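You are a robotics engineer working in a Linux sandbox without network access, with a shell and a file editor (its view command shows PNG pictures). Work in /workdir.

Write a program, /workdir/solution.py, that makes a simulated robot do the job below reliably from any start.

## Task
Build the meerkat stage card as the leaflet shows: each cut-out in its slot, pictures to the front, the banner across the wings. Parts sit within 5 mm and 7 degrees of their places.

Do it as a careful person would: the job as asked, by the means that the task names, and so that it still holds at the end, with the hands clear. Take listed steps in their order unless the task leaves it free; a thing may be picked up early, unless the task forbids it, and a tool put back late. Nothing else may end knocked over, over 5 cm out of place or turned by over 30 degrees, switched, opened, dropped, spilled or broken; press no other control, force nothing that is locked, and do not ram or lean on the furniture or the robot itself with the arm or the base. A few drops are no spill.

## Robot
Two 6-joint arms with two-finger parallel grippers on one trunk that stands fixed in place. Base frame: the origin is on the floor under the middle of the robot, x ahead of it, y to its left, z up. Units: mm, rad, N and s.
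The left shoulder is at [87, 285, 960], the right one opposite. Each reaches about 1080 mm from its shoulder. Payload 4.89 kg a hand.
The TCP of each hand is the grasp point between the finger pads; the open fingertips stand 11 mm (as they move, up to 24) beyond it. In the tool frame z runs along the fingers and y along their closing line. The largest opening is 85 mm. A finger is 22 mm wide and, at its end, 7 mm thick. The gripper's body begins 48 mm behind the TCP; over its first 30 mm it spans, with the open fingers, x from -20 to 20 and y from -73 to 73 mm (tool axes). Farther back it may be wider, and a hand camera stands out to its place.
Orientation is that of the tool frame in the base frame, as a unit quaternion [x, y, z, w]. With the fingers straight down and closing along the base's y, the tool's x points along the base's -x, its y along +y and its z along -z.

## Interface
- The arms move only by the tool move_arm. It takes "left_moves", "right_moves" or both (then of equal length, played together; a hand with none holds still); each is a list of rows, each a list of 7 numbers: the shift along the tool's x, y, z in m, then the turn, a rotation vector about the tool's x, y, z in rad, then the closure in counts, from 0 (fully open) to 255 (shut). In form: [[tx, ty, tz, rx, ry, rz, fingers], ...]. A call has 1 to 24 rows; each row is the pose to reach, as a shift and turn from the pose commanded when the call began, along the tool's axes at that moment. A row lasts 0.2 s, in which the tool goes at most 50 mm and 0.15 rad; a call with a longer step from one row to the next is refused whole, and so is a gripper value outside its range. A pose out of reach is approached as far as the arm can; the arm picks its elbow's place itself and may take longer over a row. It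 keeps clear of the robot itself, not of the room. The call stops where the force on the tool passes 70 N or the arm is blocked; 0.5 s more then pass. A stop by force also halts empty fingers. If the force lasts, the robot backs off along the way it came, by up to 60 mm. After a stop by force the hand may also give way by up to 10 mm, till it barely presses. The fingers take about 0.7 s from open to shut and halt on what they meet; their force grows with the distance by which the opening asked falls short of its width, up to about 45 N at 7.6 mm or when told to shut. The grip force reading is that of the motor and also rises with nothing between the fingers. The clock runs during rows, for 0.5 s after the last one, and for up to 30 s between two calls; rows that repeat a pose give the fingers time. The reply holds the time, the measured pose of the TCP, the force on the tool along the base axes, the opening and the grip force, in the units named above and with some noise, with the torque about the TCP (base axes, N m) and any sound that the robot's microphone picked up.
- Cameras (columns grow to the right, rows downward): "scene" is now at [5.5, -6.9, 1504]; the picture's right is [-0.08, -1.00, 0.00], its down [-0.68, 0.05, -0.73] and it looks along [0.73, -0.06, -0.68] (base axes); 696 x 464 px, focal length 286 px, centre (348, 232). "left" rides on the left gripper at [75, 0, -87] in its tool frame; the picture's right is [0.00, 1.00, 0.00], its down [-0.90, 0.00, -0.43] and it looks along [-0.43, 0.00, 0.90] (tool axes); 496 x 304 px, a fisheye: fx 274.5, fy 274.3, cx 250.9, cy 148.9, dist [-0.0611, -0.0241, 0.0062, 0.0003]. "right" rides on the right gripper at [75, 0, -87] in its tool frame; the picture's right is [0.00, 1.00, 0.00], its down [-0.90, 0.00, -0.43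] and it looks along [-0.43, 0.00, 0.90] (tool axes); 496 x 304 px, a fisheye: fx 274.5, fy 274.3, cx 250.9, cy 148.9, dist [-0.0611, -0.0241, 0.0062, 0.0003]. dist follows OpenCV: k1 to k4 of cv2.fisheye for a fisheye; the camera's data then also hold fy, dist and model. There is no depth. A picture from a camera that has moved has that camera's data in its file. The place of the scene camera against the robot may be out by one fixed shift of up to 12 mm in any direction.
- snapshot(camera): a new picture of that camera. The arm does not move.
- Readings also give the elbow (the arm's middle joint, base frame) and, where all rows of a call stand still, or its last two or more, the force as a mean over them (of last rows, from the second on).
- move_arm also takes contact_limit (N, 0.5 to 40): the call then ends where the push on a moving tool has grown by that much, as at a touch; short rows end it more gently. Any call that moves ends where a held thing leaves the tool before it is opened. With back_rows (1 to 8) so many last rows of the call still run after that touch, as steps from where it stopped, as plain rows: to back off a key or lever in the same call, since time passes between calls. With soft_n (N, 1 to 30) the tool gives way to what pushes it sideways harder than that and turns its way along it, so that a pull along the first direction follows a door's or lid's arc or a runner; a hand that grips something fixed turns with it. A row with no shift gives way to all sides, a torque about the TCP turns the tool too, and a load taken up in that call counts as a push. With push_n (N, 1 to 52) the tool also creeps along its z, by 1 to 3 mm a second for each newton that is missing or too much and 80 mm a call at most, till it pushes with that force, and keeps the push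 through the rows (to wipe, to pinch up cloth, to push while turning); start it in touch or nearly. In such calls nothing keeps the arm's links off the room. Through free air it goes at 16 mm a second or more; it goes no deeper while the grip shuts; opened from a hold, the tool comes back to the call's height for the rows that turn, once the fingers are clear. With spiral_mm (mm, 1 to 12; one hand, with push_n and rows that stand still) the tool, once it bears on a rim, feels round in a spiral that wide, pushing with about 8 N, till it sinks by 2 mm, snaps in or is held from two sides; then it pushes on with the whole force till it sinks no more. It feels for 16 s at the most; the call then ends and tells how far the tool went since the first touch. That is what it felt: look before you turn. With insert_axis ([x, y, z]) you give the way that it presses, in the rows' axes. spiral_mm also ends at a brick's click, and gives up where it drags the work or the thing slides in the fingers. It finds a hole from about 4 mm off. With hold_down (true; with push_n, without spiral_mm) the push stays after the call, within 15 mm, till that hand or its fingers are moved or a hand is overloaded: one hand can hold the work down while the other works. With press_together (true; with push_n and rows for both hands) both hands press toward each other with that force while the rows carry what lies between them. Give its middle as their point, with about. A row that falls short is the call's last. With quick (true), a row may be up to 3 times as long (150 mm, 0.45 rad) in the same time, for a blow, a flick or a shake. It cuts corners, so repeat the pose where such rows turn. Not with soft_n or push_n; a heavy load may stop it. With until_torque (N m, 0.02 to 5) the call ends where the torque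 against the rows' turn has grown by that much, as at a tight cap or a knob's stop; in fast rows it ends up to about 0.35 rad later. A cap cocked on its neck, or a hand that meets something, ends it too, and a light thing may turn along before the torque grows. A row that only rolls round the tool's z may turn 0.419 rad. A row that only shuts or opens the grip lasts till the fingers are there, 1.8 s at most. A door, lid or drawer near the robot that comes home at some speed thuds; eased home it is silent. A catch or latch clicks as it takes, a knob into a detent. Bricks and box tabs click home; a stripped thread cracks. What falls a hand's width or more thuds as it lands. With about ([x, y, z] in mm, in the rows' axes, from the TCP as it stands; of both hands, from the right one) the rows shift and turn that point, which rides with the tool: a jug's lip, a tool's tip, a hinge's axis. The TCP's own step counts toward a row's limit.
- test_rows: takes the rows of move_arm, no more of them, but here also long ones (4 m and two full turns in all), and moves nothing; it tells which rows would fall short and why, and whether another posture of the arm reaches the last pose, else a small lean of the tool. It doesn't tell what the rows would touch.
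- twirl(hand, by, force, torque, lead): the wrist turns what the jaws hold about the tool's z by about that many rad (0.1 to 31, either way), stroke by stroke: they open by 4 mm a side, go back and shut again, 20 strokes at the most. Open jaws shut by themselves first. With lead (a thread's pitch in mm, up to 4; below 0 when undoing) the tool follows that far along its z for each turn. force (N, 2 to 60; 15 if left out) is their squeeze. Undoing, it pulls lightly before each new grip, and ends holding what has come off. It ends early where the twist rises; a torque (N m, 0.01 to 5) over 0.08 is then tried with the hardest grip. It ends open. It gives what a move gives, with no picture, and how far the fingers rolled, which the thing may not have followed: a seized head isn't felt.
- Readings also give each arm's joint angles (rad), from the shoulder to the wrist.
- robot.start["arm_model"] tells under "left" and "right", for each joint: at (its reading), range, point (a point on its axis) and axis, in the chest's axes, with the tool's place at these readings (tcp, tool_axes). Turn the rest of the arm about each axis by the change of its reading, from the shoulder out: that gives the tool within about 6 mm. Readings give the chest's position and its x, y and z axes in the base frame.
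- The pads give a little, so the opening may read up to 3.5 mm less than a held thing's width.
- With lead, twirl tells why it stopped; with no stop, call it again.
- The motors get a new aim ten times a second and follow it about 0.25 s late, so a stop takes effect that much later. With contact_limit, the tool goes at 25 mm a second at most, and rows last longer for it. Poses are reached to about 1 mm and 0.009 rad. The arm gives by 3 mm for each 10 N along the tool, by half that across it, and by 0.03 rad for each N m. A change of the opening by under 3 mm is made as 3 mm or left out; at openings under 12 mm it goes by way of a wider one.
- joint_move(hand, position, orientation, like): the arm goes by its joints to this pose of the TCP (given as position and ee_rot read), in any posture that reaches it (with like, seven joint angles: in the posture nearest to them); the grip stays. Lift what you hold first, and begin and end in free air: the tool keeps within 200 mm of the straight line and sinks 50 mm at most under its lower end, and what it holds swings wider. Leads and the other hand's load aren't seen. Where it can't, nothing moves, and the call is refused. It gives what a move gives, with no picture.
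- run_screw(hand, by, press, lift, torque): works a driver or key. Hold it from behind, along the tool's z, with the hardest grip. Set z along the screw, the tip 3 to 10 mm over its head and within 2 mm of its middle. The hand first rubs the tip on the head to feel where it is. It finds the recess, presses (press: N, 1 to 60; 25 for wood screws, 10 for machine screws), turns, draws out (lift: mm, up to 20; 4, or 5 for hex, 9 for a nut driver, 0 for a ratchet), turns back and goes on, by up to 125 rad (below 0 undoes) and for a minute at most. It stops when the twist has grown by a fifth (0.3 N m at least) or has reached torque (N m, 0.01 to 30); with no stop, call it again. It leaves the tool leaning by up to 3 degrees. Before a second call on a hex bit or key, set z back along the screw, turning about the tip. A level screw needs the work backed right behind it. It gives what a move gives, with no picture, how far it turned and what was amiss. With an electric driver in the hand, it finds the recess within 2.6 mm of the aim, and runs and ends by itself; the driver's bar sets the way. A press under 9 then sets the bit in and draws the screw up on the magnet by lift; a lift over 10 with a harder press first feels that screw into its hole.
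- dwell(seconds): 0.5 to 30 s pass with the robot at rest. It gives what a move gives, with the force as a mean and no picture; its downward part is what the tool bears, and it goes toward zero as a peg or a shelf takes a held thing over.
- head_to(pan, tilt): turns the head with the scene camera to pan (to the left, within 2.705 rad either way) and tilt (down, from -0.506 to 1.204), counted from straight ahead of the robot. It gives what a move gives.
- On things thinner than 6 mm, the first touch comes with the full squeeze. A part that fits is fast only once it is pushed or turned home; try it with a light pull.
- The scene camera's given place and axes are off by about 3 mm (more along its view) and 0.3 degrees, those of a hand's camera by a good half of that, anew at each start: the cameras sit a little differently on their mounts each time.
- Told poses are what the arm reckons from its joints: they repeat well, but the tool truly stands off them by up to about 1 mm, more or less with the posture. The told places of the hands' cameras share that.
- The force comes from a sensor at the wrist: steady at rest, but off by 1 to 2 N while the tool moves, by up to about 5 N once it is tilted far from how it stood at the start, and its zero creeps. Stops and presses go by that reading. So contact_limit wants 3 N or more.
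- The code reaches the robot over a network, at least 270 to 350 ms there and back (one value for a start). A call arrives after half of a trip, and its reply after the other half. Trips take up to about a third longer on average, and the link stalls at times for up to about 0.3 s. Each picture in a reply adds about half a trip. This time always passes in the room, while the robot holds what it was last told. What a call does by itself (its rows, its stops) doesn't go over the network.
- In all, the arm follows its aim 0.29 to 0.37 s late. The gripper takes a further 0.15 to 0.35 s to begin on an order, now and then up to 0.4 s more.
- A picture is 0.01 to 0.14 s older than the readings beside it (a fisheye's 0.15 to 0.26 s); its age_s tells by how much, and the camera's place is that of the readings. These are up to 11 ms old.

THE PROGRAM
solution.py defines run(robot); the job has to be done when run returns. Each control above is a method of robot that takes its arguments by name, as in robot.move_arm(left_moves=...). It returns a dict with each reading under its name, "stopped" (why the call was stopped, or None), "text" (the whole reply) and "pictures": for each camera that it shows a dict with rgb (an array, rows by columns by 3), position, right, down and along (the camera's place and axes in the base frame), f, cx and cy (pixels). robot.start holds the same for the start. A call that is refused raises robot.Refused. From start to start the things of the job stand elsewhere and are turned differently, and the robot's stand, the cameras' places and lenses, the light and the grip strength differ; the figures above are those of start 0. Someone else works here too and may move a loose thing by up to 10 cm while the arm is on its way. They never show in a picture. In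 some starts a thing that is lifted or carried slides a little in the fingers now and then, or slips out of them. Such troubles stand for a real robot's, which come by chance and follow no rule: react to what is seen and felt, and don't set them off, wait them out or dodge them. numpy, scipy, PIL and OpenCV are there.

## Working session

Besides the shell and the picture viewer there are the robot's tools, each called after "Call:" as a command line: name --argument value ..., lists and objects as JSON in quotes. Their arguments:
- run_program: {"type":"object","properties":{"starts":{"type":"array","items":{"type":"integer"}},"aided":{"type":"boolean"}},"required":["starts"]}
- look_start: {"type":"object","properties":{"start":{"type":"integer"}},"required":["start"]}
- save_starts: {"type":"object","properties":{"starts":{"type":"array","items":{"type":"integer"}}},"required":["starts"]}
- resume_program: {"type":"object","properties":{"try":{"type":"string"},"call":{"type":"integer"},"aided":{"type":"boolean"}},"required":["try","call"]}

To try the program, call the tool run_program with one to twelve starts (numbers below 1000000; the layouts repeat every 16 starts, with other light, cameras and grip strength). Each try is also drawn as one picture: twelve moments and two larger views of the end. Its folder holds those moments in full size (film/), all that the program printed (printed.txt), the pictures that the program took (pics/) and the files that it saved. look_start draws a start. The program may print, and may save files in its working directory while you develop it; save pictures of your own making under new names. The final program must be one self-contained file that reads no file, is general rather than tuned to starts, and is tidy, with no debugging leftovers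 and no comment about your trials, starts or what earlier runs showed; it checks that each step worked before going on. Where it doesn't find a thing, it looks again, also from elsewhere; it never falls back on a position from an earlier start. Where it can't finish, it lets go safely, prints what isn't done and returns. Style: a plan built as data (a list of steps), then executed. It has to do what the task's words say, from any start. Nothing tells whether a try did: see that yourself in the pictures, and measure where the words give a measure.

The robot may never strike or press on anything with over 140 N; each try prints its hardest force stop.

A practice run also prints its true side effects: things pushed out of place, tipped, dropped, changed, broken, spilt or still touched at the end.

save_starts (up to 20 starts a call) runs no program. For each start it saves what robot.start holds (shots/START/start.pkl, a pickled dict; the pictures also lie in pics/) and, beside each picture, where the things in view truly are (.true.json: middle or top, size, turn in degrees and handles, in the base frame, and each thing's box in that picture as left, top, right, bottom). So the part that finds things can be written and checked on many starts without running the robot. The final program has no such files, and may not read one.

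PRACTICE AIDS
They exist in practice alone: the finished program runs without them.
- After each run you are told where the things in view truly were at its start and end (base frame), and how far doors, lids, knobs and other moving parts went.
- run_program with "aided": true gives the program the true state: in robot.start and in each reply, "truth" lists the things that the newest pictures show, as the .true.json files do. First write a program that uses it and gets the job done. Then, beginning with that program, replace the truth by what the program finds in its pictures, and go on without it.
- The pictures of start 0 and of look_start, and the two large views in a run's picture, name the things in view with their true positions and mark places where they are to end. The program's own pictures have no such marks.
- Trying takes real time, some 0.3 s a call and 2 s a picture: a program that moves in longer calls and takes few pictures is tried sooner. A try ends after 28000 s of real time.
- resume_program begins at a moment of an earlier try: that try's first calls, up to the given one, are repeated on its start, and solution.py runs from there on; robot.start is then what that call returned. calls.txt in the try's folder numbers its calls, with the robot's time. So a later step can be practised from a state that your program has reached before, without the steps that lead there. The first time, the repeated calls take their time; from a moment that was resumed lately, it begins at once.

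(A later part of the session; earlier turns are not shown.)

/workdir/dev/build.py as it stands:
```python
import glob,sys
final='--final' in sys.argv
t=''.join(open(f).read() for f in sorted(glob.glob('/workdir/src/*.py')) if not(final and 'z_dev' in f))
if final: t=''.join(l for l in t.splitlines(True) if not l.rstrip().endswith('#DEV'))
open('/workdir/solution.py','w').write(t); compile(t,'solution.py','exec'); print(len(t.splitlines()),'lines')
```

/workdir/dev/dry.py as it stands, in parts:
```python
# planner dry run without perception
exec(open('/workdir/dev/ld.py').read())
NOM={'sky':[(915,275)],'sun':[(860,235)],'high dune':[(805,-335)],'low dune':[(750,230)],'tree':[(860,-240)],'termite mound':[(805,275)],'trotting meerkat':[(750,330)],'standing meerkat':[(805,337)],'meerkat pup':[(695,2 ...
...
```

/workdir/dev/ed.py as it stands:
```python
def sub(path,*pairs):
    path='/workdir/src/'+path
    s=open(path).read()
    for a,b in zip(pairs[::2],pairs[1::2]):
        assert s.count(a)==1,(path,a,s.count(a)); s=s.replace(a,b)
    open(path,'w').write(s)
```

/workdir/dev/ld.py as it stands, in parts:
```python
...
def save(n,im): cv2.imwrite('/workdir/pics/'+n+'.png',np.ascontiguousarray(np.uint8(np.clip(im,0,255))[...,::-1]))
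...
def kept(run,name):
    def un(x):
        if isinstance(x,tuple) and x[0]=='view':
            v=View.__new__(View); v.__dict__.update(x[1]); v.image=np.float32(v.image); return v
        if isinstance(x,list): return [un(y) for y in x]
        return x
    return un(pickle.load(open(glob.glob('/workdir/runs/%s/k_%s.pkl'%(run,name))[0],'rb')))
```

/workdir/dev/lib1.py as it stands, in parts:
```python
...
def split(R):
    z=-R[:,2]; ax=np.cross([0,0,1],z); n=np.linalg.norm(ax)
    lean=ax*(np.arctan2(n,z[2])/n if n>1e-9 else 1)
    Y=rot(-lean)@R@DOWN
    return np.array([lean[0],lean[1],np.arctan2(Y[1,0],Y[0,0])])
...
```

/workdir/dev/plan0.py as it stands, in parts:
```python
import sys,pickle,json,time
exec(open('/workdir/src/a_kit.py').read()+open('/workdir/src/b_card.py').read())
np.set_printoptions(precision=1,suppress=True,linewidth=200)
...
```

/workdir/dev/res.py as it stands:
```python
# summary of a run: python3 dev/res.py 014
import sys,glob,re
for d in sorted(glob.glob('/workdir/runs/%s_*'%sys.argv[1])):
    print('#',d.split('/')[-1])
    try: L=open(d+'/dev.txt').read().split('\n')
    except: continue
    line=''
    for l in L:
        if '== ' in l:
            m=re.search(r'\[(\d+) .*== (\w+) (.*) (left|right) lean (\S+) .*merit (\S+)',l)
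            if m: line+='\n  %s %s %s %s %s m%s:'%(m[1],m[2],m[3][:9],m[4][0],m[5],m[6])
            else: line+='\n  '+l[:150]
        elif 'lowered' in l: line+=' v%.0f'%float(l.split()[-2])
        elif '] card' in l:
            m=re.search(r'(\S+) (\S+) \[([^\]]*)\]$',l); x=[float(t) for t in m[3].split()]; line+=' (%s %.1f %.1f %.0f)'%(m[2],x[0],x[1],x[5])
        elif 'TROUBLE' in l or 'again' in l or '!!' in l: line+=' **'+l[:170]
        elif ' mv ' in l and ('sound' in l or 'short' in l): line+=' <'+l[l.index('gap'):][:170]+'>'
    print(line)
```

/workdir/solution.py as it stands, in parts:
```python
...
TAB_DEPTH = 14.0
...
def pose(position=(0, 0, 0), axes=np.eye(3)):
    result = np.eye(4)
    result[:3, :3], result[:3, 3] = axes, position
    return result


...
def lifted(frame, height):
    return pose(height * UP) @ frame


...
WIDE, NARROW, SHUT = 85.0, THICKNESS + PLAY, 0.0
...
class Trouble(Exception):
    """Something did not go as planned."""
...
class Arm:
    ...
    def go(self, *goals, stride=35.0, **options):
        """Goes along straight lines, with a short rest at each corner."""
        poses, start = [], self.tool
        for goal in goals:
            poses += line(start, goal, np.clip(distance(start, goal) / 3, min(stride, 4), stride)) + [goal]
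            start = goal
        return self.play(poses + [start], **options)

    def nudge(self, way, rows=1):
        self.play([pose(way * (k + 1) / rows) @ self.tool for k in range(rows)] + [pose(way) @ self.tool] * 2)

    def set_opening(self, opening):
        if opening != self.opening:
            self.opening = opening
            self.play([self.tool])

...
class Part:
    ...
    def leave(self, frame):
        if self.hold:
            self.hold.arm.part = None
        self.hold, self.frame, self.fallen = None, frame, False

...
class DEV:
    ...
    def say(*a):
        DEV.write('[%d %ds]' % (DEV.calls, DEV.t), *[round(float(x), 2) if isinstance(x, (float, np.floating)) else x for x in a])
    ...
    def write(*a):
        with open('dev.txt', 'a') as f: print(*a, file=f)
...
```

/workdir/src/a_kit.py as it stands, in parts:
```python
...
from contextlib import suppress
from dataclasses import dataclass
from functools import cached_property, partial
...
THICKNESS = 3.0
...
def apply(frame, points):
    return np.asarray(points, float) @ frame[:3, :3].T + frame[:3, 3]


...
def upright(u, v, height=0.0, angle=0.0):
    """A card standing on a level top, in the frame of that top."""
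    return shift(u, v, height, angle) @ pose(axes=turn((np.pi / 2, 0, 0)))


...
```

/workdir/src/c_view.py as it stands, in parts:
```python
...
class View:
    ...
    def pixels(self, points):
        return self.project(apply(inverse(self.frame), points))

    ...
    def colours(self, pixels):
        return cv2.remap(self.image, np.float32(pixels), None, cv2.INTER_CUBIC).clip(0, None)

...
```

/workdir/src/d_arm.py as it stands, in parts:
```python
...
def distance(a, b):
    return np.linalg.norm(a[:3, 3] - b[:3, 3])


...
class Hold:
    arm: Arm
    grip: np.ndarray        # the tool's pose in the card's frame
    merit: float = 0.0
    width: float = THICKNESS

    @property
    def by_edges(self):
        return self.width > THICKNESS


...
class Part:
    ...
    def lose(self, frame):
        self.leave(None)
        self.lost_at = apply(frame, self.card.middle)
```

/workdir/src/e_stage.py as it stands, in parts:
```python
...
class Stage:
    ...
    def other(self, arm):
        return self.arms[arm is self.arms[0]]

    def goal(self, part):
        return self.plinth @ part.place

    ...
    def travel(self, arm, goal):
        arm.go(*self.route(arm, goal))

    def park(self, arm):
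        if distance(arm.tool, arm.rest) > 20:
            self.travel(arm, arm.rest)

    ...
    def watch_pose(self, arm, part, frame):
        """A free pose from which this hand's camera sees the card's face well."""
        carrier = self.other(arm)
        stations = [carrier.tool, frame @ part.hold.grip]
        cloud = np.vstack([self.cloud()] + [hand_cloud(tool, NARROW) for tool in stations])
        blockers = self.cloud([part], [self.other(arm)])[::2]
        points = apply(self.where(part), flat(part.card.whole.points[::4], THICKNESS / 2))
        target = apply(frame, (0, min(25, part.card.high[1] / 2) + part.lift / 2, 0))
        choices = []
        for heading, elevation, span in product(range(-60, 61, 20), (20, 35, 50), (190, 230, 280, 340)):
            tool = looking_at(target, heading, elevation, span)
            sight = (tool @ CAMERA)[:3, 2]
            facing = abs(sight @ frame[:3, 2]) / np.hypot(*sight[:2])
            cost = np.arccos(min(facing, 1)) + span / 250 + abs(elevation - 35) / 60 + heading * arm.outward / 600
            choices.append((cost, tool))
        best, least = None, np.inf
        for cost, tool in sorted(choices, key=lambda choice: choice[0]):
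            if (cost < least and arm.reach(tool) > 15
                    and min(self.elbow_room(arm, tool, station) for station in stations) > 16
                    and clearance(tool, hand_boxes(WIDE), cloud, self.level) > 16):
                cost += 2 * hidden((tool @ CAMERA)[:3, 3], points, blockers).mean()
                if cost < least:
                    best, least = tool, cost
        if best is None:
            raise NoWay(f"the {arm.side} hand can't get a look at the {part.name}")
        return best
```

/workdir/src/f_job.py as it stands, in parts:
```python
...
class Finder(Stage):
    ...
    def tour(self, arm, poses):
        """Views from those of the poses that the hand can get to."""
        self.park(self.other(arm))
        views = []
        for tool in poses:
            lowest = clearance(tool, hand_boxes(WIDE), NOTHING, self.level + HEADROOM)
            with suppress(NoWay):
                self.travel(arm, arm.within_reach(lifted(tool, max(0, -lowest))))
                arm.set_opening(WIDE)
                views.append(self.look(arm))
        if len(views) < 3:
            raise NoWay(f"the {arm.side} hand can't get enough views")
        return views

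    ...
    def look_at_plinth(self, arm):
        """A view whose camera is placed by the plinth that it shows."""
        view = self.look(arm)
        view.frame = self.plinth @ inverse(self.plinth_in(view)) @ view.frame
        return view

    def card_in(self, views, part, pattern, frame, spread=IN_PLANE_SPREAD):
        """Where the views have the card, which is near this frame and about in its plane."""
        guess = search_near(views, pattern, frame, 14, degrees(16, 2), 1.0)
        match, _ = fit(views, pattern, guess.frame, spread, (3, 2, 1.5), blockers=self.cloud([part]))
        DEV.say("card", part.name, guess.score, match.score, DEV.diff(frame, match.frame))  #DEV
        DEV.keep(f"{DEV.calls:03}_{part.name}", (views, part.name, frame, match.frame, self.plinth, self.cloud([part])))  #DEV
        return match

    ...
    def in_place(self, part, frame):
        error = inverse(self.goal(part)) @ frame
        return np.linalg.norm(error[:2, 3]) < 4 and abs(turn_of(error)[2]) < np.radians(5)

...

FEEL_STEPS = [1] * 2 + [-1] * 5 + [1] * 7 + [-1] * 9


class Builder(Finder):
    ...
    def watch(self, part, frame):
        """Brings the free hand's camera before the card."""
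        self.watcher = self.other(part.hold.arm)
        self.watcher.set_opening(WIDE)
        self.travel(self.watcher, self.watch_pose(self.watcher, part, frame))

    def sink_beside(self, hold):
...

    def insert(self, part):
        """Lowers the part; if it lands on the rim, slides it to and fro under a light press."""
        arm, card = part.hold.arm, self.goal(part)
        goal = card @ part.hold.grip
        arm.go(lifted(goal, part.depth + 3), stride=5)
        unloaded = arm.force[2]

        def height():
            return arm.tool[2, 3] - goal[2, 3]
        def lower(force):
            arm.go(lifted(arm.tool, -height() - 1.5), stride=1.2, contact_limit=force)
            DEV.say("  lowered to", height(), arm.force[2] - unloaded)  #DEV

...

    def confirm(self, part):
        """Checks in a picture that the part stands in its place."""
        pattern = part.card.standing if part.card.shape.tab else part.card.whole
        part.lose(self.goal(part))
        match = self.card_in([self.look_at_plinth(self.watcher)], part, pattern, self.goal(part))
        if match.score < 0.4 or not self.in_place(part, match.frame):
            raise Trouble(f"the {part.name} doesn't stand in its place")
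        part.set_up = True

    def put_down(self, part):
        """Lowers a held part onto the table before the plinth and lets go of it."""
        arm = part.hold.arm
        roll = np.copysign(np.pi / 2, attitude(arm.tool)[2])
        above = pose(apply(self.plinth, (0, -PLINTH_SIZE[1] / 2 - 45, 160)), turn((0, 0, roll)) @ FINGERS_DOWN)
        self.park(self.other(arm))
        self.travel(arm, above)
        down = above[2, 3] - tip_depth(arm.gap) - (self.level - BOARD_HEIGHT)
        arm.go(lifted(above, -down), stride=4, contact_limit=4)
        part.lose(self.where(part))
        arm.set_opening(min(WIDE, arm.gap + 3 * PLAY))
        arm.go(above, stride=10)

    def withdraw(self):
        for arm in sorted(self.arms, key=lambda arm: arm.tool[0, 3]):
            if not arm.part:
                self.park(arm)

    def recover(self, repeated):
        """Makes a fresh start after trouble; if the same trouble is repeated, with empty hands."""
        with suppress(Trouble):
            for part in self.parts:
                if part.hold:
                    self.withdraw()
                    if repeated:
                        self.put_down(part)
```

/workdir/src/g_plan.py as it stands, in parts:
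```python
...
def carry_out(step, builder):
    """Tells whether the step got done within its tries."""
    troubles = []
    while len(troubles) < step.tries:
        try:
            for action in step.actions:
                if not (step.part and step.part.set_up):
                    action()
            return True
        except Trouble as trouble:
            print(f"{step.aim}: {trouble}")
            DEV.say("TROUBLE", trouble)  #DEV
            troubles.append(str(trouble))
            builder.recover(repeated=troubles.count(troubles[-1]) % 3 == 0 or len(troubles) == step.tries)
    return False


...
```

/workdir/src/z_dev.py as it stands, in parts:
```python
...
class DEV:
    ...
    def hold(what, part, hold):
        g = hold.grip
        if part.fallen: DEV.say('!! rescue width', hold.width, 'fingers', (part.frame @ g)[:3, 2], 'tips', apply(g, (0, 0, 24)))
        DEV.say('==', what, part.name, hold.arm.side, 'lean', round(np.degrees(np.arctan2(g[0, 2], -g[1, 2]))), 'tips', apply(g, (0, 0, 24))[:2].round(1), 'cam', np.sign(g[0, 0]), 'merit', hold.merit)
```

```bash
cd /workdir; python3 - <<'E'
import sys; sys.path.insert(0,'/workdir/dev')
from ed import sub
sub('f_job.py','''        part.lose(self.goal(part))
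        match = self.card_in([self.look_at_plinth(self.watcher)], part, pattern, self.goal(part))
        if match.score < 0.4 or not self.in_place(part, match.frame):
''','''        match = self.card_in([self.look_at_plinth(self.watcher)], part, pattern, self.goal(part))
        if match.score < 0.4 or not self.in_place(part, match.frame):
            part.lose(self.goal(part))
''',
'''        self.travel(self.watcher, self.watch_pose(self.watcher, part, frame))
''','''        part.hold.vantages.append(self.watch_pose(self.watcher, part, frame))
        self.travel(self.watcher, part.hold.vantages[-1])
''',
'''    def recover(self, repeated):
        """Makes a fresh start after trouble; if the same trouble is repeated, with empty hands."""
        with suppress(Trouble):
            for part in self.parts:
                if part.hold:
                    self.withdraw()
                    if repeated:
                        self.put_down(part)
''','''    def recover(self, let_go):
        """After trouble with a part in hand, takes the free hand out of the way."""
        for part in (part for part in self.parts if part.hold):
            with suppress(Trouble):
                self.park(self.other(part.hold.arm))
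                if let_go:
                    self.put_down(part)
''',
'''        self.park(self.other(arm))
        self.travel(arm, above)
''','''        self.travel(arm, above)
''')
sub('g_plan.py','builder.recover(repeated=troubles','builder.recover(let_go=troubles')
sub('d_arm.py','''    width: float = THICKNESS
''','''    width: float = THICKNESS
    vantages: list = field(default_factory=list)     # the poses from which the other hand has looked at it
''')
sub('a_kit.py','from dataclasses import dataclass','from dataclasses import dataclass, field')
sub('e_stage.py','''            choices.append((cost, tool))
''','''            choices.append((cost + sum(distance(tool, old) < 60 for old in part.hold.vantages), tool))
''','''"""A free pose from which this hand's camera sees the card's face well."""''','''"""A free pose from which this hand's camera sees the card's face well; a new one for each try."""''')
E
python3 dev/build.py
```

```text
1627 lines
```

Call:
run_program --starts '[40,41,43,45]' --aided true

```text
start 40: the program ran to its end; ended at 821 s after 344 calls; force stops 0; side effects: none; picture: runs/017_start40/film.png
truly, at the start (base frame, mm): sky panel middle [915.0, 275.0, 807.0], turned -90.0 degrees; sun cut-out middle [860.0, 235.0, 800.0], turned -90.0 degrees; high dune cut-out middle [805.0, -335.0, 777.0], turned -90.0 degrees; low dune cut-out middle [750.0, 230.0, 772.0], turned -90.0 degrees; tree cut-out middle [860.0, -240.0, 793.0], turned -90.0 degrees; termite mound cut-out middle [805.0, 275.0, 781.0], turned -90.0 degrees; trotting meerkat cut-out middle [750.0, 330.0, 777.0], turned -90.0 degrees; standing meerkat cut-out middle [805.0, 337.0, 790.0], turned -90.0 degrees; meerkat pup cut-out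 middle [695.0, 213.0, 771.0], turned -90.0 degrees; grass cut-out middle [695.0, 335.0, 762.0], turned -90.0 degrees; grass cut-out middle [805.0, -225.0, 762.0], turned -90.0 degrees; boulder cut-out middle [695.0, 275.0, 762.0], turned -90.0 degrees; aloe cut-out middle [805.0, 213.0, 768.0], turned -90.0 degrees; purple wing middle [860.0, 335.0, 811.0], turned -90.0 degrees; purple wing middle [860.0, -350.0, 811.0], turned -90.0 degrees; greeting banner middle [750.0, -295.0, 763.0], turned -90.0 degrees
truly, at the end (base frame, mm): sky panel middle [898.0, 0.0, 807.0], turned -90.0 degrees; sun cut-out middle [870.0, -47.0, 800.0], turned -90.0 degrees; high dune cut-out middle [842.0, 48.0, 777.0], turned -90.0 degrees; low dune cut-out middle [842.0, -48.0, 772.0], turned -90.0 degrees; tree cut-out middle [814.0, 58.0, 793.0], turned -90.0 degrees; termite mound cut-out middle [814.0, -67.0, 781.0], turned -90.0 degrees; trotting meerkat cut-out middle [786.0, 56.0, 777.0], turned -90.0 degrees; standing meerkat cut-out middle [786.0, 0.0, 790.0], turned -90.0 degrees; meerkat pup cut-out middle [786.0, -46.0, 771.0], turned -90.0 degrees; grass cut-out middle [756.0, 70.0, 762.0], turned -90.0 degrees; grass cut-out middle [756.0, -70.0, 762.0], turned -90.0 degrees; boulder cut-out middle [756.0, 24.0, 762.0], turned -90.0 degrees; aloe cut-out middle [756.0, -22.0, 768.0], turned -90.0 degrees; purple wing middle [756.0, 110.0, 811.0], turned 0.0 degrees; purple wing middle [756.0, -110.0, 811.0], turned -180.0 degrees; greeting banner middle [756.0, 0.0, 867.0], turned -90.0 degrees
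set up the banner: the banner doesn't go into its slot
The stage card is built.

start 41: the program ran to its end; ended at 847 s after 325 calls; force stops 0; side effects: none; picture: runs/017_start41/film.png
truly, at the start (base frame, mm): sky panel middle [965.0, 275.0, 807.0], turned -90.0 degrees; sun cut-out middle [910.0, 235.0, 800.0], turned -90.0 degrees; high dune cut-out middle [855.0, -335.0, 777.0], turned -90.0 degrees; low dune cut-out middle [800.0, 230.0, 772.0], turned -90.0 degrees; tree cut-out middle [910.0, -240.0, 793.0], turned -90.0 degrees; termite mound cut-out middle [855.0, 275.0, 781.0], turned -90.0 degrees; trotting meerkat cut-out middle [800.0, 330.0, 777.0], turned -90.0 degrees; standing meerkat cut-out middle [855.0, 337.0, 790.0], turned -90.0 degrees; meerkat pup cut-out middle [745.0, 213.0, 771.0], turned -90.0 degrees; grass cut-out middle [745.0, 335.0, 762.0], turned -90.0 degrees; grass cut-out middle [855.0, -225.0, 762.0], turned -90.0 degrees; boulder cut-out middle [745.0, 275.0, 762.0], turned -90.0 degrees; aloe cut-out middle [855.0, 213.0, 768.0], turned -90.0 degrees; purple wing middle [910.0, 335.0, 811.0], turned -90.0 degrees; purple wing middle [910.0, -350.0, 811.0], turned -90.0 degrees; greeting banner middle [800.0, -295.0, 763.0], turned -90.0 degrees
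truly, at the end (base frame, mm): sky panel middle [950.0, 0.0, 807.0], turned -90.0 degrees; sun cut-out middle [920.0, -48.0, 800.0], turned -90.0 degrees; high dune cut-out middle [892.0, 48.0, 777.0], turned -90.0 degrees; low dune cut-out middle [892.0, -48.0, 772.0], turned -90.0 degrees; tree cut-out middle [864.0, 57.0, 793.0], turned -90.0 degrees; termite mound cut-out middle [864.0, -67.0, 781.0], turned -90.0 degrees; trotting meerkat cut-out middle [836.0, 56.0, 777.0], turned -90.0 degrees; standing meerkat cut-out middle [836.0, 0.0, 790.0], turned -90.0 degrees; meerkat pup cut-out middle [836.0, -46.0, 771.0], turned -90.0 degrees; grass cut-out middle [806.0, 70.0, 762.0], turned -90.0 degrees; grass cut-out middle [806.0, -70.0, 762.0], turned -90.0 degrees; boulder cut-out middle [806.0, 24.0, 762.0], turned -90.0 degrees; aloe cut-out middle [806.0, -23.0, 768.0], turned -90.0 degrees; purple wing middle [806.0, 110.0, 811.0], turned 0.0 degrees; purple wing middle [806.0, -110.0, 811.0], turned -180.0 degrees; greeting banner middle [807.0, 0.0, 867.0], turned -90.0 degrees
The stage card is built.

start 43: the program ran to its end; ended at 973 s after 399 calls; force stops 0; side effects: none; picture: runs/017_start43/film.png
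truly, at the start (base frame, mm): sky panel middle [965.0, 325.0, 807.0], turned -90.0 degrees; sun cut-out middle [910.0, 285.0, 800.0], turned -90.0 degrees; high dune cut-out middle [855.0, -285.0, 777.0], turned -90.0 degrees; low dune cut-out middle [800.0, 280.0, 772.0], turned -90.0 degrees; tree cut-out middle [910.0, -190.0, 793.0], turned -90.0 degrees; termite mound cut-out middle [855.0, 325.0, 781.0], turned -90.0 degrees; trotting meerkat cut-out middle [800.0, 380.0, 777.0], turned -90.0 degrees; standing meerkat cut-out middle [855.0, 387.0, 790.0], turned -90.0 degrees; meerkat pup cut-out middle [745.0, 263.0, 771.0], turned -90.0 degrees; grass cut-out middle [745.0, 385.0, 762.0], turned -90.0 degrees; grass cut-out middle [855.0, -175.0, 762.0], turned -90.0 degrees; boulder cut-out middle [745.0, 325.0, 762.0], turned -90.0 degrees; aloe cut-out middle [855.0, 263.0, 768.0], turned -90.0 degrees; purple wing middle [910.0, 385.0, 811.0], turned -90.0 degrees; purple wing middle [910.0, -300.0, 811.0], turned -90.0 degrees; greeting banner middle [800.0, -245.0, 763.0], turned -90.0 degrees
truly, at the end (base frame, mm): sky panel middle [948.0, 50.0, 807.0], turned -90.0 degrees; sun cut-out middle [918.0, 2.0, 800.0], turned -90.0 degrees; high dune cut-out middle [891.0, 98.0, 777.0], turned -90.0 degrees; low dune cut-out middle [892.0, 2.0, 772.0], turned -90.0 degrees; tree cut-out middle [863.0, 108.0, 793.0], turned -90.0 degrees; termite mound cut-out middle [864.0, -17.0, 781.0], turned -90.0 degrees; trotting meerkat cut-out middle [835.0, 106.0, 777.0], turned -90.0 degrees; standing meerkat cut-out middle [835.0, 50.0, 790.0], turned -90.0 degrees; meerkat pup cut-out middle [835.0, 4.0, 771.0], turned -90.0 degrees; grass cut-out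 middle [805.0, 120.0, 762.0], turned -90.0 degrees; grass cut-out middle [806.0, -20.0, 762.0], turned -90.0 degrees; boulder cut-out middle [806.0, 74.0, 762.0], turned -90.0 degrees; aloe cut-out middle [805.0, 28.0, 768.0], turned -90.0 degrees; purple wing middle [805.0, 160.0, 811.0], turned 0.0 degrees; purple wing middle [805.0, -60.0, 811.0], turned -180.0 degrees; greeting banner middle [805.0, 50.0, 867.0], turned -90.0 degrees
set up the trotting meerkat: the right arm did not get through: it fell short
set up the banner: the banner doesn't go into its slot
The stage card is built.

start 45: the program ran to its end; ended at 858 s after 330 calls; force stops 0; side effects: none; picture: runs/017_start45/film.png
truly, at the start (base frame, mm): sky panel middle [965.0, 225.0, 807.0], turned -90.0 degrees; sun cut-out middle [910.0, 185.0, 800.0], turned -90.0 degrees; high dune cut-out middle [855.0, -385.0, 777.0], turned -90.0 degrees; low dune cut-out middle [800.0, 180.0, 772.0], turned -90.0 degrees; tree cut-out middle [910.0, -290.0, 793.0], turned -90.0 degrees; termite mound cut-out middle [855.0, 225.0, 781.0], turned -90.0 degrees; trotting meerkat cut-out middle [800.0, 280.0, 777.0], turned -90.0 degrees; standing meerkat cut-out middle [855.0, 287.0, 790.0], turned -90.0 degrees; meerkat pup cut-out middle [745.0, 163.0, 771.0], turned -90.0 degrees; grass cut-out middle [745.0, 285.0, 762.0], turned -90.0 degrees; grass cut-out middle [855.0, -275.0, 762.0], turned -90.0 degrees; boulder cut-out middle [745.0, 225.0, 762.0], turned -90.0 degrees; aloe cut-out middle [855.0, 163.0, 768.0], turned -90.0 degrees; purple wing middle [910.0, 285.0, 811.0], turned -90.0 degrees; purple wing middle [910.0, -400.0, 811.0], turned -90.0 degrees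; greeting banner middle [800.0, -345.0, 763.0], turned -90.0 degrees
truly, at the end (base frame, mm): sky panel middle [948.0, -50.0, 807.0], turned -90.0 degrees; sun cut-out middle [920.0, -98.0, 800.0], turned -90.0 degrees; high dune cut-out middle [892.0, -2.0, 777.0], turned -90.0 degrees; low dune cut-out middle [892.0, -98.0, 772.0], turned -90.0 degrees; tree cut-out middle [865.0, 7.0, 793.0], turned -90.0 degrees; termite mound cut-out middle [864.0, -118.0, 781.0], turned -90.0 degrees; trotting meerkat cut-out middle [836.0, 6.0, 777.0], turned -90.0 degrees; standing meerkat cut-out middle [836.0, -50.0, 790.0], turned -90.0 degrees; meerkat pup cut-out middle [836.0, -96.0, 771.0], turned -90.0 degrees; grass cut-out middle [806.0, 20.0, 762.0], turned -90.0 degrees; grass cut-out middle [806.0, -120.0, 762.0], turned -90.0 degrees; boulder cut-out middle [806.0, -26.0, 762.0], turned -90.0 degrees; aloe cut-out middle [806.0, -72.0, 768.0], turned -90.0 degrees; purple wing middle [806.0, 60.0, 811.0], turned 0.0 degrees; purple wing middle [806.0, -160.0, 811.0], turned -180.0 degrees; greeting banner middle [806.0, -50.0, 867.0], turned -90.0 degrees
The stage card is built.
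```

```bash
cd /workdir; python3 dev/res.py 017 | cut -c1-210
```

```text
# 017_start40

  51 take sky l 30 m-0.2: (0.98 0.6 0.4 1) v-0 (0.9 0.0 -0.4 -0)
  66 take sun l 20 m-1.18: (0.95 -0.2 -0.7 3) v-0 (1.0 -0.3 -0.2 7)
  80 take high dune r -10 m-4.64: (1.0 -0.2 -0.8 2) v-0 (0.95 0.2 -0.1 0)
  96 take low dune r -40 m-1.1: (0.98 -1.0 -0.4 -4) v-0 (0.9 -0.3 -0.2 5)
  111 take termite m l 0 m0.18: (0.84 0.2 -0.8 9) v13 v12 v13 v13 v13 v-1 (0.81 -0.6 -0.6 -2)
  137 take tree r -10 m0.5: (0.73 -1.0 0.1 -11) v1 (0.8 0.9 0.2 7)
  153 take trotting  r -40 m-3.36: (0.84 -0.5 -0.3 2) v0 (0.87 -0.0 0.4 -3)
  168 take meerkat p l 0 m0.65: (0.95 -1.5 -0.5 29) v0 (0.84 0.1 0.4 -4)
  184 take standing  l 0 m0.18: (0.89 -0.8 -0.6 -10) v-1 (0.95 -0.4 -0.1 0)
  198 take boulder l 0 m-2.34: (0.79 0.7 -0.1 -8) v13 v13 v13 v13 v13 v-0 (0.93 0.3 0.0 -9)
  222 take aloe l -20 m-0.34: (0.8 0.4 -0.0 6) v0 (0.86 -0.0 0.4 4)
  237 take grass l 10 m-1.26: (1.0 0.2 -0.4 -14) v0 (0.75 -0.3 -0.6 -1)
  252 take grass r 0 m-0.04: (0.75 -1.4 -0.1 10) v14 v14 v14 v13 v14 v0 (0.77 0.1 -0.4 28)
  278 take wing l 0 m0.77: (0.95 -0.5 0.4 4) v11 v0 (0.59 0.7 -0.2 -19)
  296 take wing r 0 m0.77: (0.91 1.3 -0.4 5) v13 v-0 (0.66 -0.1 -0.1 -15)
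  314 take banner r 0 m-0.12: (0.93 -1.1 -0.8 -7) v12 v7 v7 **[328 787s] TROUBLE the banner doesn't go into its slot (0.85 -1.6 0.1 -52) v-1 (0.82 0.2 -0.1 0)
# 017_start41

  51 take sky l 50 m-3.39: (0.91 0.9 1.1 1) v14 v14 v1 (0.78 0.5 -0.5 -2)
  70 take sun l 40 m-4.52: (0.94 1.0 0.2 9) v13 v-0 (0.98 0.2 -0.2 5)
  86 take high dune r -40 m-0.59:
  93 pass high dune l 50 m-1.0: (0.95 0.3 2.4 -9) (0.96 0.4 -2.1 -5) v0 (0.93 0.5 -0.2 -7)
  114 take low dune r -40 m-1.1: (0.9 -0.3 1.0 0) v15 v15 v1 (0.86 0.5 0.0 1)
  134 take termite m l 20 m-1.08: (0.85 -0.4 0.7 12) v1 (0.93 -0.3 -0.4 5)
  150 take tree r -20 m0.11: (0.91 0.2 0.1 -3) v0 (0.92 0.8 0.1 6)
  166 take trotting  l 60 m-4.86: (0.86 1.1 0.3 5) v1 (0.93 -0.3 0.5 -5)
  183 take meerkat p l 10 m0.49: (0.98 -0.1 0.1 11) v0 (0.88 0.3 0.2 4)
  197 take standing  l 0 m0.28: (0.98 -0.3 -0.3 -4) v-0 (0.99 0.6 -0.1 1)
  211 take boulder l 0 m-2.34: (0.95 0.4 0.3 -13) v14 v1 (0.91 -0.1 -0.3 3)
  227 take aloe l -10 m-0.56: (0.94 -0.8 1.1 -8) v0 (0.79 0.7 0.3 9)
  241 take grass l 10 m-1.26: (0.98 -0.6 0.3 -8) v1 (0.88 -0.3 1.6 3)
  255 take grass r 0 m-0.04: (0.84 -0.6 0.3 25) v15 v1 (0.85 0.3 -1.0 -7)
  273 take wing l 0 m0.77: (0.96 0.0 -0.1 -2) v-0 (0.59 0.5 -0.3 2)
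  289 take wing r 0 m0.77: (0.88 -1.9 0.9 1) v-0 (0.65 -1.1 0.0 -3)
  305 take banner r 0 m-0.12: (0.69 0.6 0.2 -0) v0 (0.93 -0.8 -0.3 1)
# 017_start43

  51 take sky l 40 m-2.43: (0.96 -0.3 0.9 4) v0 (0.87 0.7 -0.1 2)
  66 take sun l 30 m-3.14: (0.95 -0.1 1.2 2) v13 v13 v13 v13 v13 v13 v-1 (1.0 0.6 -0.5 5)
  92 take high dune r -40 m-0.59:
  99 pass high dune l 50 m-1.0: (0.91 -0.1 -1.3 3) (1.0 0.2 0.6 -9) v13 v13 v13 v13 v13 v-0 (0.71 0.2 -0.5 -2)
  130 take low dune r -40 m-1.32: (0.9 0.8 -0.3 -4) v-0 (0.71 -0.9 0.2 -3)
  146 take termite m l 10 m-0.41: (0.92 -0.2 0.5 -2) v14 v14 v14 v14 v14 v0 (0.94 -0.4 -0.7 -1)
  172 take tree r -30 m-0.19: (0.82 -0.7 -0.8 -6) v14 v14 v14 v14 v0 (0.96 0.9 0.3 5)
  196 take trotting  l -30 m-4.44: <gap 85.2   right hand out of reach, approached as far as the arm can: row 16 (row 16: the arm would meet the other arm; short by 13.0 mm and 0.017 rad)> **[205 500s] TROUBLE 
  215 take meerkat p l 0 m0.65: (0.98 -1.1 -1.1 -5) v6 v-1 (0.91 -0.1 0.1 9)
  231 take standing  l 0 m0.12: (0.95 -0.6 -0.7 -6) v13 v13 v13 v13 v13 v-1 (0.98 -0.2 -0.1 4)
  255 take boulder l 0 m-2.34: (0.9 -0.4 0.5 -7) v14 v14 v14 v14 v14 v12 v12 v3 v2 v1 (0.95 0.4 -0.1 2)
  285 take aloe l -20 m-0.34: (0.88 0.1 0.8 11) v5 v1 (0.83 0.1 0.1 3)
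  301 take grass l 10 m-1.26: (0.94 0.6 -0.2 -8) v11 v9 v6 v0 (0.74 -0.4 -1.6 32)
  320 take grass r 0 m-0.04: (0.95 -1.4 -0.0 17) v9 v1 (0.81 0.1 -0.2 -10)
  337 take wing l 0 m0.77: (0.96 -1.3 0.5 -1) v0 (0.63 0.9 0.4 -18)
  353 take wing r 0 m0.77: (0.99 3.1 -0.3 7) v-0 (0.83 0.5 -0.1 -11)
  369 take banner r -10 m-0.3: (0.9 -1.6 -1.1 -5) v13 v8 v7 **[383 938s] TROUBLE the banner doesn't go into its slot (0.86 0.5 -1.1 -43) v-1 (0.97 0.3 -1.7 8)
# 017_start45

  51 take sky l 60 m-4.37: (1.0 -1.6 1.0 -5) v14 v14 v1 (1.0 0.1 0.1 5)
  70 take sun l 40 m-1.67:
  75 pass sun r -40 m-4.07: (0.93 0.1 0.2 2) (0.85 -0.7 0.6 -4) v13 v-0 (0.98 -0.3 -0.2 2)
  97 take high dune r -40 m-0.59:
  102 pass high dune l 50 m-1.0: (0.87 -0.0 0.5 6) (0.94 1.6 0.4 -6) v1 (0.95 -0.4 -0.4 -5)
  122 take low dune r -40 m-1.1: (0.96 -0.8 -0.3 -1) v0 (0.89 -0.1 0.1 5)
  138 take termite m r -50 m-2.25: (0.83 1.4 0.7 6) v0 (0.7 0.3 -1.3 17)
  152 take tree r -10 m0.29: (0.77 -1.1 0.8 -17) v0 (0.77 1.2 0.6 11)
  167 take trotting  r -50 m-3.68: (0.85 -1.1 0.8 -6) v14 v1 (0.84 -0.0 0.3 -2)
  184 take meerkat p l 20 m0.24: (0.98 -0.1 -0.0 19) v0 (0.87 0.4 0.4 12)
  200 take standing  l 30 m-0.1: (0.99 -0.8 -0.3 -6) v-0 (0.96 0.1 -0.4 10)
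  214 take boulder l 0 m-2.34: (0.79 -0.2 0.8 12) v0 (0.93 0.6 -0.4 28)
  228 take aloe r -40 m-1.21: (0.79 1.3 0.8 -1) v1 (0.81 -0.2 0.4 5)
  244 take grass l 10 m-1.26: (0.96 -1.7 -0.9 11) v0 (0.86 0.5 1.5 2)
  260 take grass r 0 m-0.04: (0.86 -0.4 -0.1 41) v1 (0.8 0.3 -0.2 31)
  276 take wing l 0 m0.77: (0.9 1.0 -0.2 11) v14 v0 (0.68 -0.2 -0.2 12)
  294 take wing r 0 m0.77: (0.95 0.5 0.4 5) v-1 (0.62 -0.2 0.1 -1)
  310 take banner r 0 m-0.12: (0.82 0.1 -0.5 -1) v0 (0.95 0.1 -0.5 0)
```

```bash
cd /workdir; grep -A32 "take banner" runs/017_start40/dev.txt | cut -c1-170 | tail -25;  grep -A22 "take banner" runs/017_start43/dev.txt | cut -c1-170 | tail -13; grep -A16 "take trotting" runs/017_start43/dev.txt | cut -c1-150
```

```text
[322 772s] plinth 1.0 [-0.4  -0.01 -0.02 -0.02  0.04 -0.66]
[323 772s] plinth 1.0 [ 0.73 -0.38  0.11  0.31 -0.82  1.42]
[323 772s] card banner 0.8 0.93 [-1.05 -0.82  0.04 -0.    0.   -7.31]
      mv r 5 [756.1   2.4 932.4] err [ 0.7 -0.4 -0.2  7.3 -0.   3.5] f [ 0.  -0.9  0.4] gap 2.9  
      mv r 24 [756.    2.9 912. ] err [-0.1  0.5  8.  -1.4 -1.4  0. ] f [ 0.3 -1.2 -0.1] gap 2.9 {'contact_limit': 3} stopped in row 21 (right hand): the force on the too
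[325 780s]   lowered to 12.43 -0.5
      mv r 14 [756.5   3.1 906.6] err [ 0.5  0.2  8.5  0.  -2.8 -1.4] f [ 0.1 -1.   2. ] gap 2.9 {'contact_limit': 4} stopped in row 9 (right hand): the force on the tool
[326 782s]   lowered to 7.03 1.6
      mv r 10 [756.4   3.  906.5] err [-0.1 -0.1  8.4  0.   0.   0. ] f [ 0.3 -0.8  1.6] gap 2.9 {'contact_limit': 6} stopped in row 6 (right hand): the force on the tool
[327 784s]   lowered to 6.93 1.2
      mv r 10 [755.2   2.9 944.8] err [-0.2  0.1 -0.8 -6.9  5.6  2.1] f [-0.3 -1.2 -1.2] gap 2.9  
[328 787s] TROUBLE the banner doesn't go into its slot
      mv l 16 [ 559.2  449.9 1050.5] err [-0.8 -0.1  0.7  0.   2.   2. ] f [-0.2 -0.3  0.1] gap 85.1  
      mv r 3 [755.1   2.6 945.8] err [-0.3 -0.2  0.2  1.6 -2.9 -6.4] f [ 0.2 -0.9 -0.1] gap 2.9  
      mv l 14 [ 641.2   42.3 1019.1] err [-0.3  0.1 -0.3  3.  -5.2  3. ] f [ 0.2 -0.7 -0.6] gap 85.1  
[332 797s] plinth 1.0 [-0.33  0.02 -0.03 -0.07  0.05  0.4 ]
[333 797s] plinth 1.0 [ 0.99 -0.81  0.13  0.   -0.27 -0.61]
[333 797s] card banner 0.73 0.85 [ -1.59   0.15   0.03  -0.     0.   -51.86]
      mv r 5 [755.3   3.  932.2] err [-0.1 -0.4 -0.1  1.1 -1.4  1.8] f [-0.1 -0.2  0.7] gap 2.9  
      mv r 24 [755.5   2.9 903.4] err [ 0.2 -0.1 -0.4 -0.   0.   0. ] f [ 0.5 -0.2  0. ] gap 2.9 {'contact_limit': 3} 
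      mv r 7 [755.6   3.9 898.6] err [ 0.3  0.9  0.8 -2.8 -2.8  0.1] f [ 0.1 -0.5  1.2] gap 2.9 {'contact_limit': 3} 
[336 808s]   lowered to -0.74 0.5
      mv r 1 [755.7   3.8 898.6] err [ 0.1 -0.1  0.   0.   0.   0. ] f [ 0.  -0.1  0.6] gap 12.8  
      mv r 8 [755.4   3.5 944.4] err [-0.3 -0.3 -0.2 -0.   2.8 -0.1] f [-0.5 -0.6 -0.1] gap 12.8  
[339 812s] plinth 1.0 [ 0.93 -0.76  0.11 -0.03 -0.13 -0.52]
[378 922s] card banner 0.79 0.9 [-1.55 -1.1   0.19 -0.    0.   -5.1 ]
      mv r 5 [804.3  47.8 930.7] err [-0.3  0.3 -0.4  3.3  5.7 -2.9] f [-0.8 -0.1 -0.3] gap 2.8  
      mv r 24 [805.   48.  910.8] err [ 0.7  0.2  8.3  4.2 -1.4 -0.1] f [-0.2 -0.4  1. ] gap 2.8 {'contact_limit': 3} stopped in row 20 (right hand): the force on the too
[380 930s]   lowered to 12.7 1.3
      mv r 14 [804.7  48.2 906.5] err [-0.3  0.2  9.9  1.4 -1.4 -0.1] f [-1.2 -0.7  0.1] gap 2.8 {'contact_limit': 4} stopped in row 7 (right hand): the force on the tool
[381 933s]   lowered to 8.4 0.4
      mv r 11 [805.3  48.3 905. ] err [ 0.6  0.1  8.4  3.  -3.4  6.8] f [-0.5 -1.2  1.7] gap 2.8 {'contact_limit': 6} stopped in row 7 (right hand): the force on the tool
[382 935s]   lowered to 6.9 2.0
      mv r 10 [804.2  47.7 943.1] err [-0.4  0.2 -1.  -9.4  6.7  2.9] f [-0.2 -1.2 -0.8] gap 2.8  
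[383 938s] TROUBLE the banner doesn't go into its slot
      mv l 15 [ 559.2  449.7 1050.3] err [-0.8 -0.3  0.3  0.  -4.  -2. ] f [-0.2 -0.3 -0.8] gap 85.2  
      mv r 3 [804.2  47.6 944.4] err [-0.4  0.1  0.3 -1.  -3.9 -6.5] f [-1.4 -0.7  0. ] gap 2.8  
      mv l 14 [ 635.4   51.2 1052.3] err [ 1.2  0.  -0.7 -0.5  7.5  1.9] f [-0.9 -1.3 -0.5] gap 85.2  
[196 469s] == take trotting meerkat left lean -30 tips [14.9 38. ] cam -1.0 merit -4.44
      mv r 21 [ 559.1 -449.7 1051.3] err [-0.9  0.3  1.3 -2.  -4.  -2. ] f [-0.5  0.2  0.2] gap 12.8  
      mv l 1 [739.7 108.  917.8] err [ 0.  -0.2 -0.2  0.   0.   0. ] f [-0.6 -0.8 -1.3] gap 13.2  
      mv l 20 [798.3 354.1 845.8] err [-0.7  0.6 -0.7  1.2 -1.3 -0.2] f [ 0.1  0.8 -1.8] gap 13.2  
      mv l 8 [799.2 353.6 817.2] err [ 0.2  0.1  0.7  1.2 -1.3 -0.2] f [-0.3  0.6 -1.7] gap 13.2 {'contact_limit': 8} 
      mv l 1 [799.2 353.6 817.3] err [0.  0.  0.1 0.  0.  0. ] f [-0.4  0.4 -1.7] gap 2.8  
      mv l 7 [799.9 353.4 847.1] err [ 0.7 -0.2 -0.2  0.   0.   0. ] f [ 0.2  0.3 -2.3] gap 2.8  
      mv l 10 [834.9  79.5 846.9] err [-0.5 -0.3  0.3 -4.6  1.7 -3.2] f [ 0.2  0.9 -2.4] gap 2.8  
      mv r 1 [ 559.3 -449.7 1051.1] err [ 0.2  0.  -0.2  0.   0.   0. ] f [-0.7 -0.1  0.1] gap 85.2  
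      mv r 19 [623.6  62.1 916.1] err [ -6.7 -44.7  11.4   2.6  63.6  -1.1] f [ 0.2 -1.4 -0.3] gap 85.2   right hand out of reach, approached as far a
[205 500s] TROUBLE the right arm did not get through: it fell short
      mv r 18 [ 561.6 -449.9 1051.3] err [ 1.6  0.1  1.3 -4.   2.   6. ] f [-0.7  0.1  0.1] gap 85.2  
      mv l 3 [835.8  79.6 846.9] err [ 0.4 -0.2  0.3  5.7  0.9  5.4] f [-0.2  1.6 -1.9] gap 2.8  
      mv r 18 [697.1  55.6 884.6] err [ 1.4 -0.3  0.4  4.  -1.7 -2.2] f [-0.3 -0.9 -0.2] gap 85.2  
[209 511s] plinth 1.0 [ 0.27 -0.11  0.38 -0.18  0.52 -2.78]
[210 511s] plinth 0.97 [ 0.07 -0.02  0.1  -0.33 -0.56  0.85]
[210 511s] card trotting meerkat 0.77 0.89 [-0.75 -0.16  0.   -0.   -0.   -6.82]
```

```bash
cd /workdir; python3 - <<'E'
exec(open('/workdir/dev/ld.py').read())
ims=[]
for run in ('017_start40','017_start43'):
  for f in sorted(glob.glob('runs/%s/k_*_banner.pkl'%run))[:2]:
    views,name,wh,fr,pl,cl=kept(run,f.split('/k_')[1][:-4]); view=views[0]
    G=pl@upright(0,-64,0)
    g=np.stack(np.meshgrid(np.linspace(-135,135,675),np.linspace(185,-5,475)),-1)
    im=view.colours(view.pixels(apply(G,np.dstack([g,np.full(g.shape[:2],0)]))))
    for u in (-110,110): im[::6,int((u+135)*2.5)]=(255,0,0)
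    ims.append(im)
save('a',np.vstack([np.hstack(ims[i:i+2]) for i in range(0,len(ims),2)]))
E
```

```text
(no output)
```

View /workdir/pics/a.png

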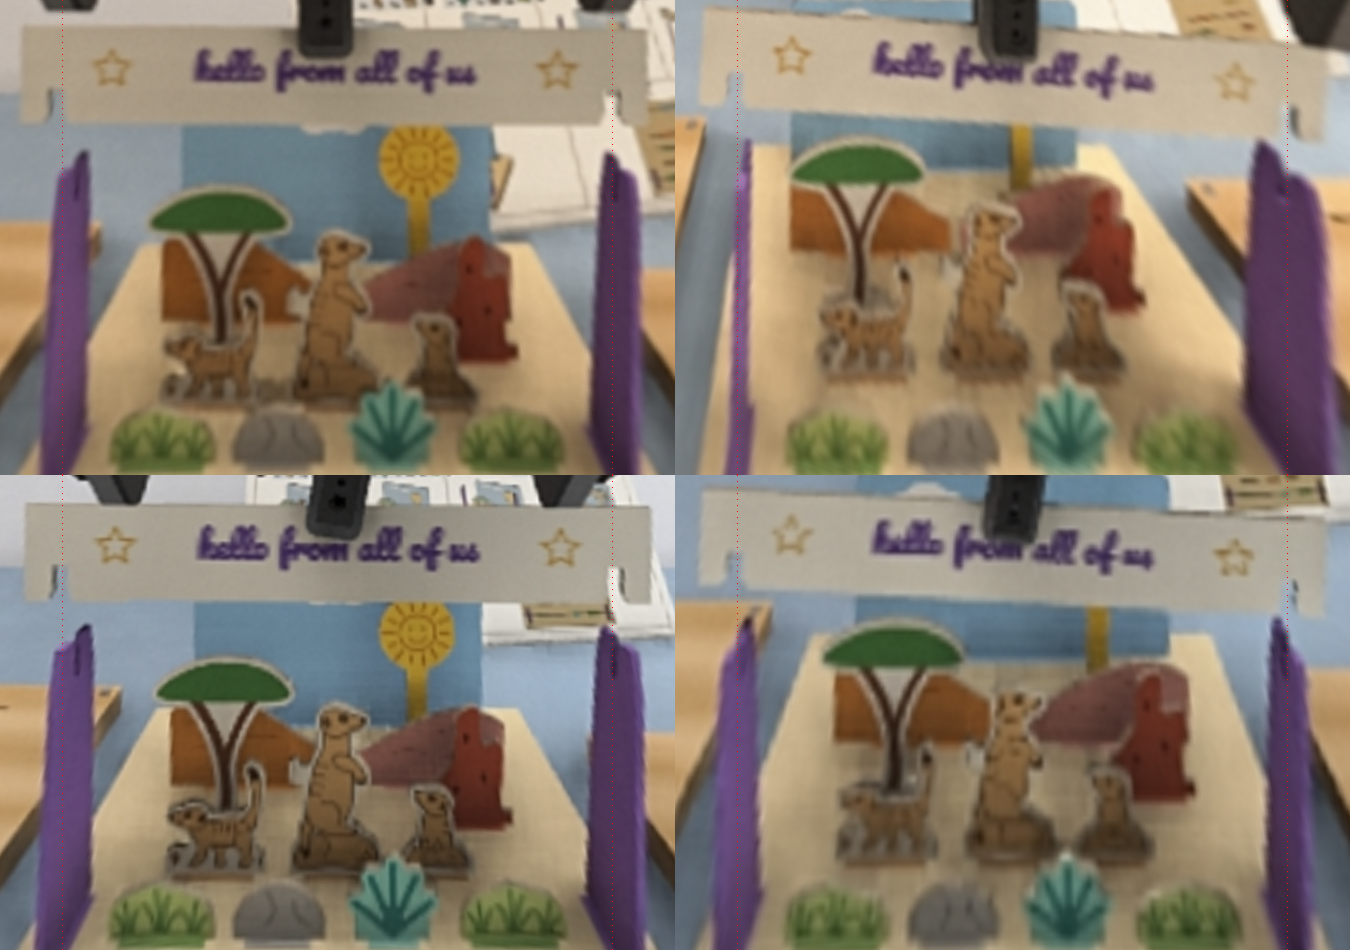

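```bash
cd /workdir; python3 - <<'E'
import sys; sys.path.insert(0,'/workdir/dev')
from ed import sub
s=open('src/f_job.py').read()
a=s.index('    def insert(self, part):'); b=s.index('    def confirm(self, part):')
s=s[:a]+'''    def lower(self, arm, goal, force):
        """Sinks straight down till it meets this force, and tells the height left over the goal."""
        arm.go(lifted(arm.tool, goal[2, 3] - arm.tool[2, 3] - 1.5), stride=1.2, contact_limit=force)
        DEV.say("  lowered to", arm.tool[2, 3] - goal[2, 3], arm.force[2])  #DEV
        return arm.tool[2, 3] - goal[2, 3]

    def feel_for_slot(self, arm, goal, normal):
        """If the tab lands on the rim, slides it to and fro under a light press; tells the height left."""
        unloaded = arm.force[2]
        height = self.lower(arm, goal, 3)
        for step in SLOT_STEPS:
            if height < TAB_DEPTH - 3.5:
                break
            arm.nudge(step * normal)
            if arm.force[2] - unloaded < 1.5:
                height = self.lower(arm, goal, 3)
        for force in (4, 6):
            if 2 < height < TAB_DEPTH - 3.5:
                height = self.lower(arm, goal, force)
        return height

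    def feel_for_wings(self, arm, goal, along):
        """A wing may lean out of its notch's reach: tries the banner a little to either side."""
        height = self.lower(arm, goal, 3)
        for offset in WING_OFFSETS:
            if height < 2:
                break
            arm.go(pose(offset * along) @ lifted(goal, height + 2), stride=2)
            height = self.lower(arm, goal, 5)
        if height < 2 and distance(arm.tool, goal) > 2:
            arm.go(lifted(goal, height), stride=1.5)
        return height

    def insert(self, part):
        arm, card = part.hold.arm, self.goal(part)
        goal = card @ part.hold.grip
        arm.go(lifted(goal, part.depth + 3), stride=5)
        if part.card.shape.tab:
            height = self.feel_for_slot(arm, goal, card[:3, 2])
        else:
            height = self.feel_for_wings(arm, goal, card[:3, 0])
        if height > 3:
            arm.go(lifted(arm.tool, part.lift - height), stride=5)
            raise Trouble(f"the {part.name} doesn't go into its slot")
        part.leave(card)
        arm.set_opening(NARROW)
        arm.go(lifted(arm.tool, part.lift), stride=8)

'''+s[b:]
s=s.replace('FEEL_STEPS = [1] * 2 + [-1] * 5 + [1] * 7 + [-1] * 9\n','SLOT_STEPS = [1] * 2 + [-1] * 5 + [1] * 7 + [-1] * 9\nWING_OFFSETS = [2.5, -2.5, 4, -4]\n')
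open('src/f_job.py','w').write(s)
s=open('dev/build.py').read()
s=s.replace("open('/workdir/solution.py','w')","for a in sys.argv[1:]:\n    if '=' in a and not final: t+='DEV.'+a+'\\n'\nopen('/workdir/solution.py','w')")
open('dev/build.py','w').write(s)
E
python3 dev/build.py SABOTAGE=0.15; tail -2 solution.py
```

```text
1646 lines
        DEV.say('==', what, part.name, hold.arm.side, 'lean', round(np.degrees(np.arctan2(g[0, 2], -g[1, 2]))), 'tips', apply(g, (0, 0, 24))[:2].round(1), 'cam', np.sign(g[0, 0]), 'merit', hold.merit)
DEV.SABOTAGE=0.15
```

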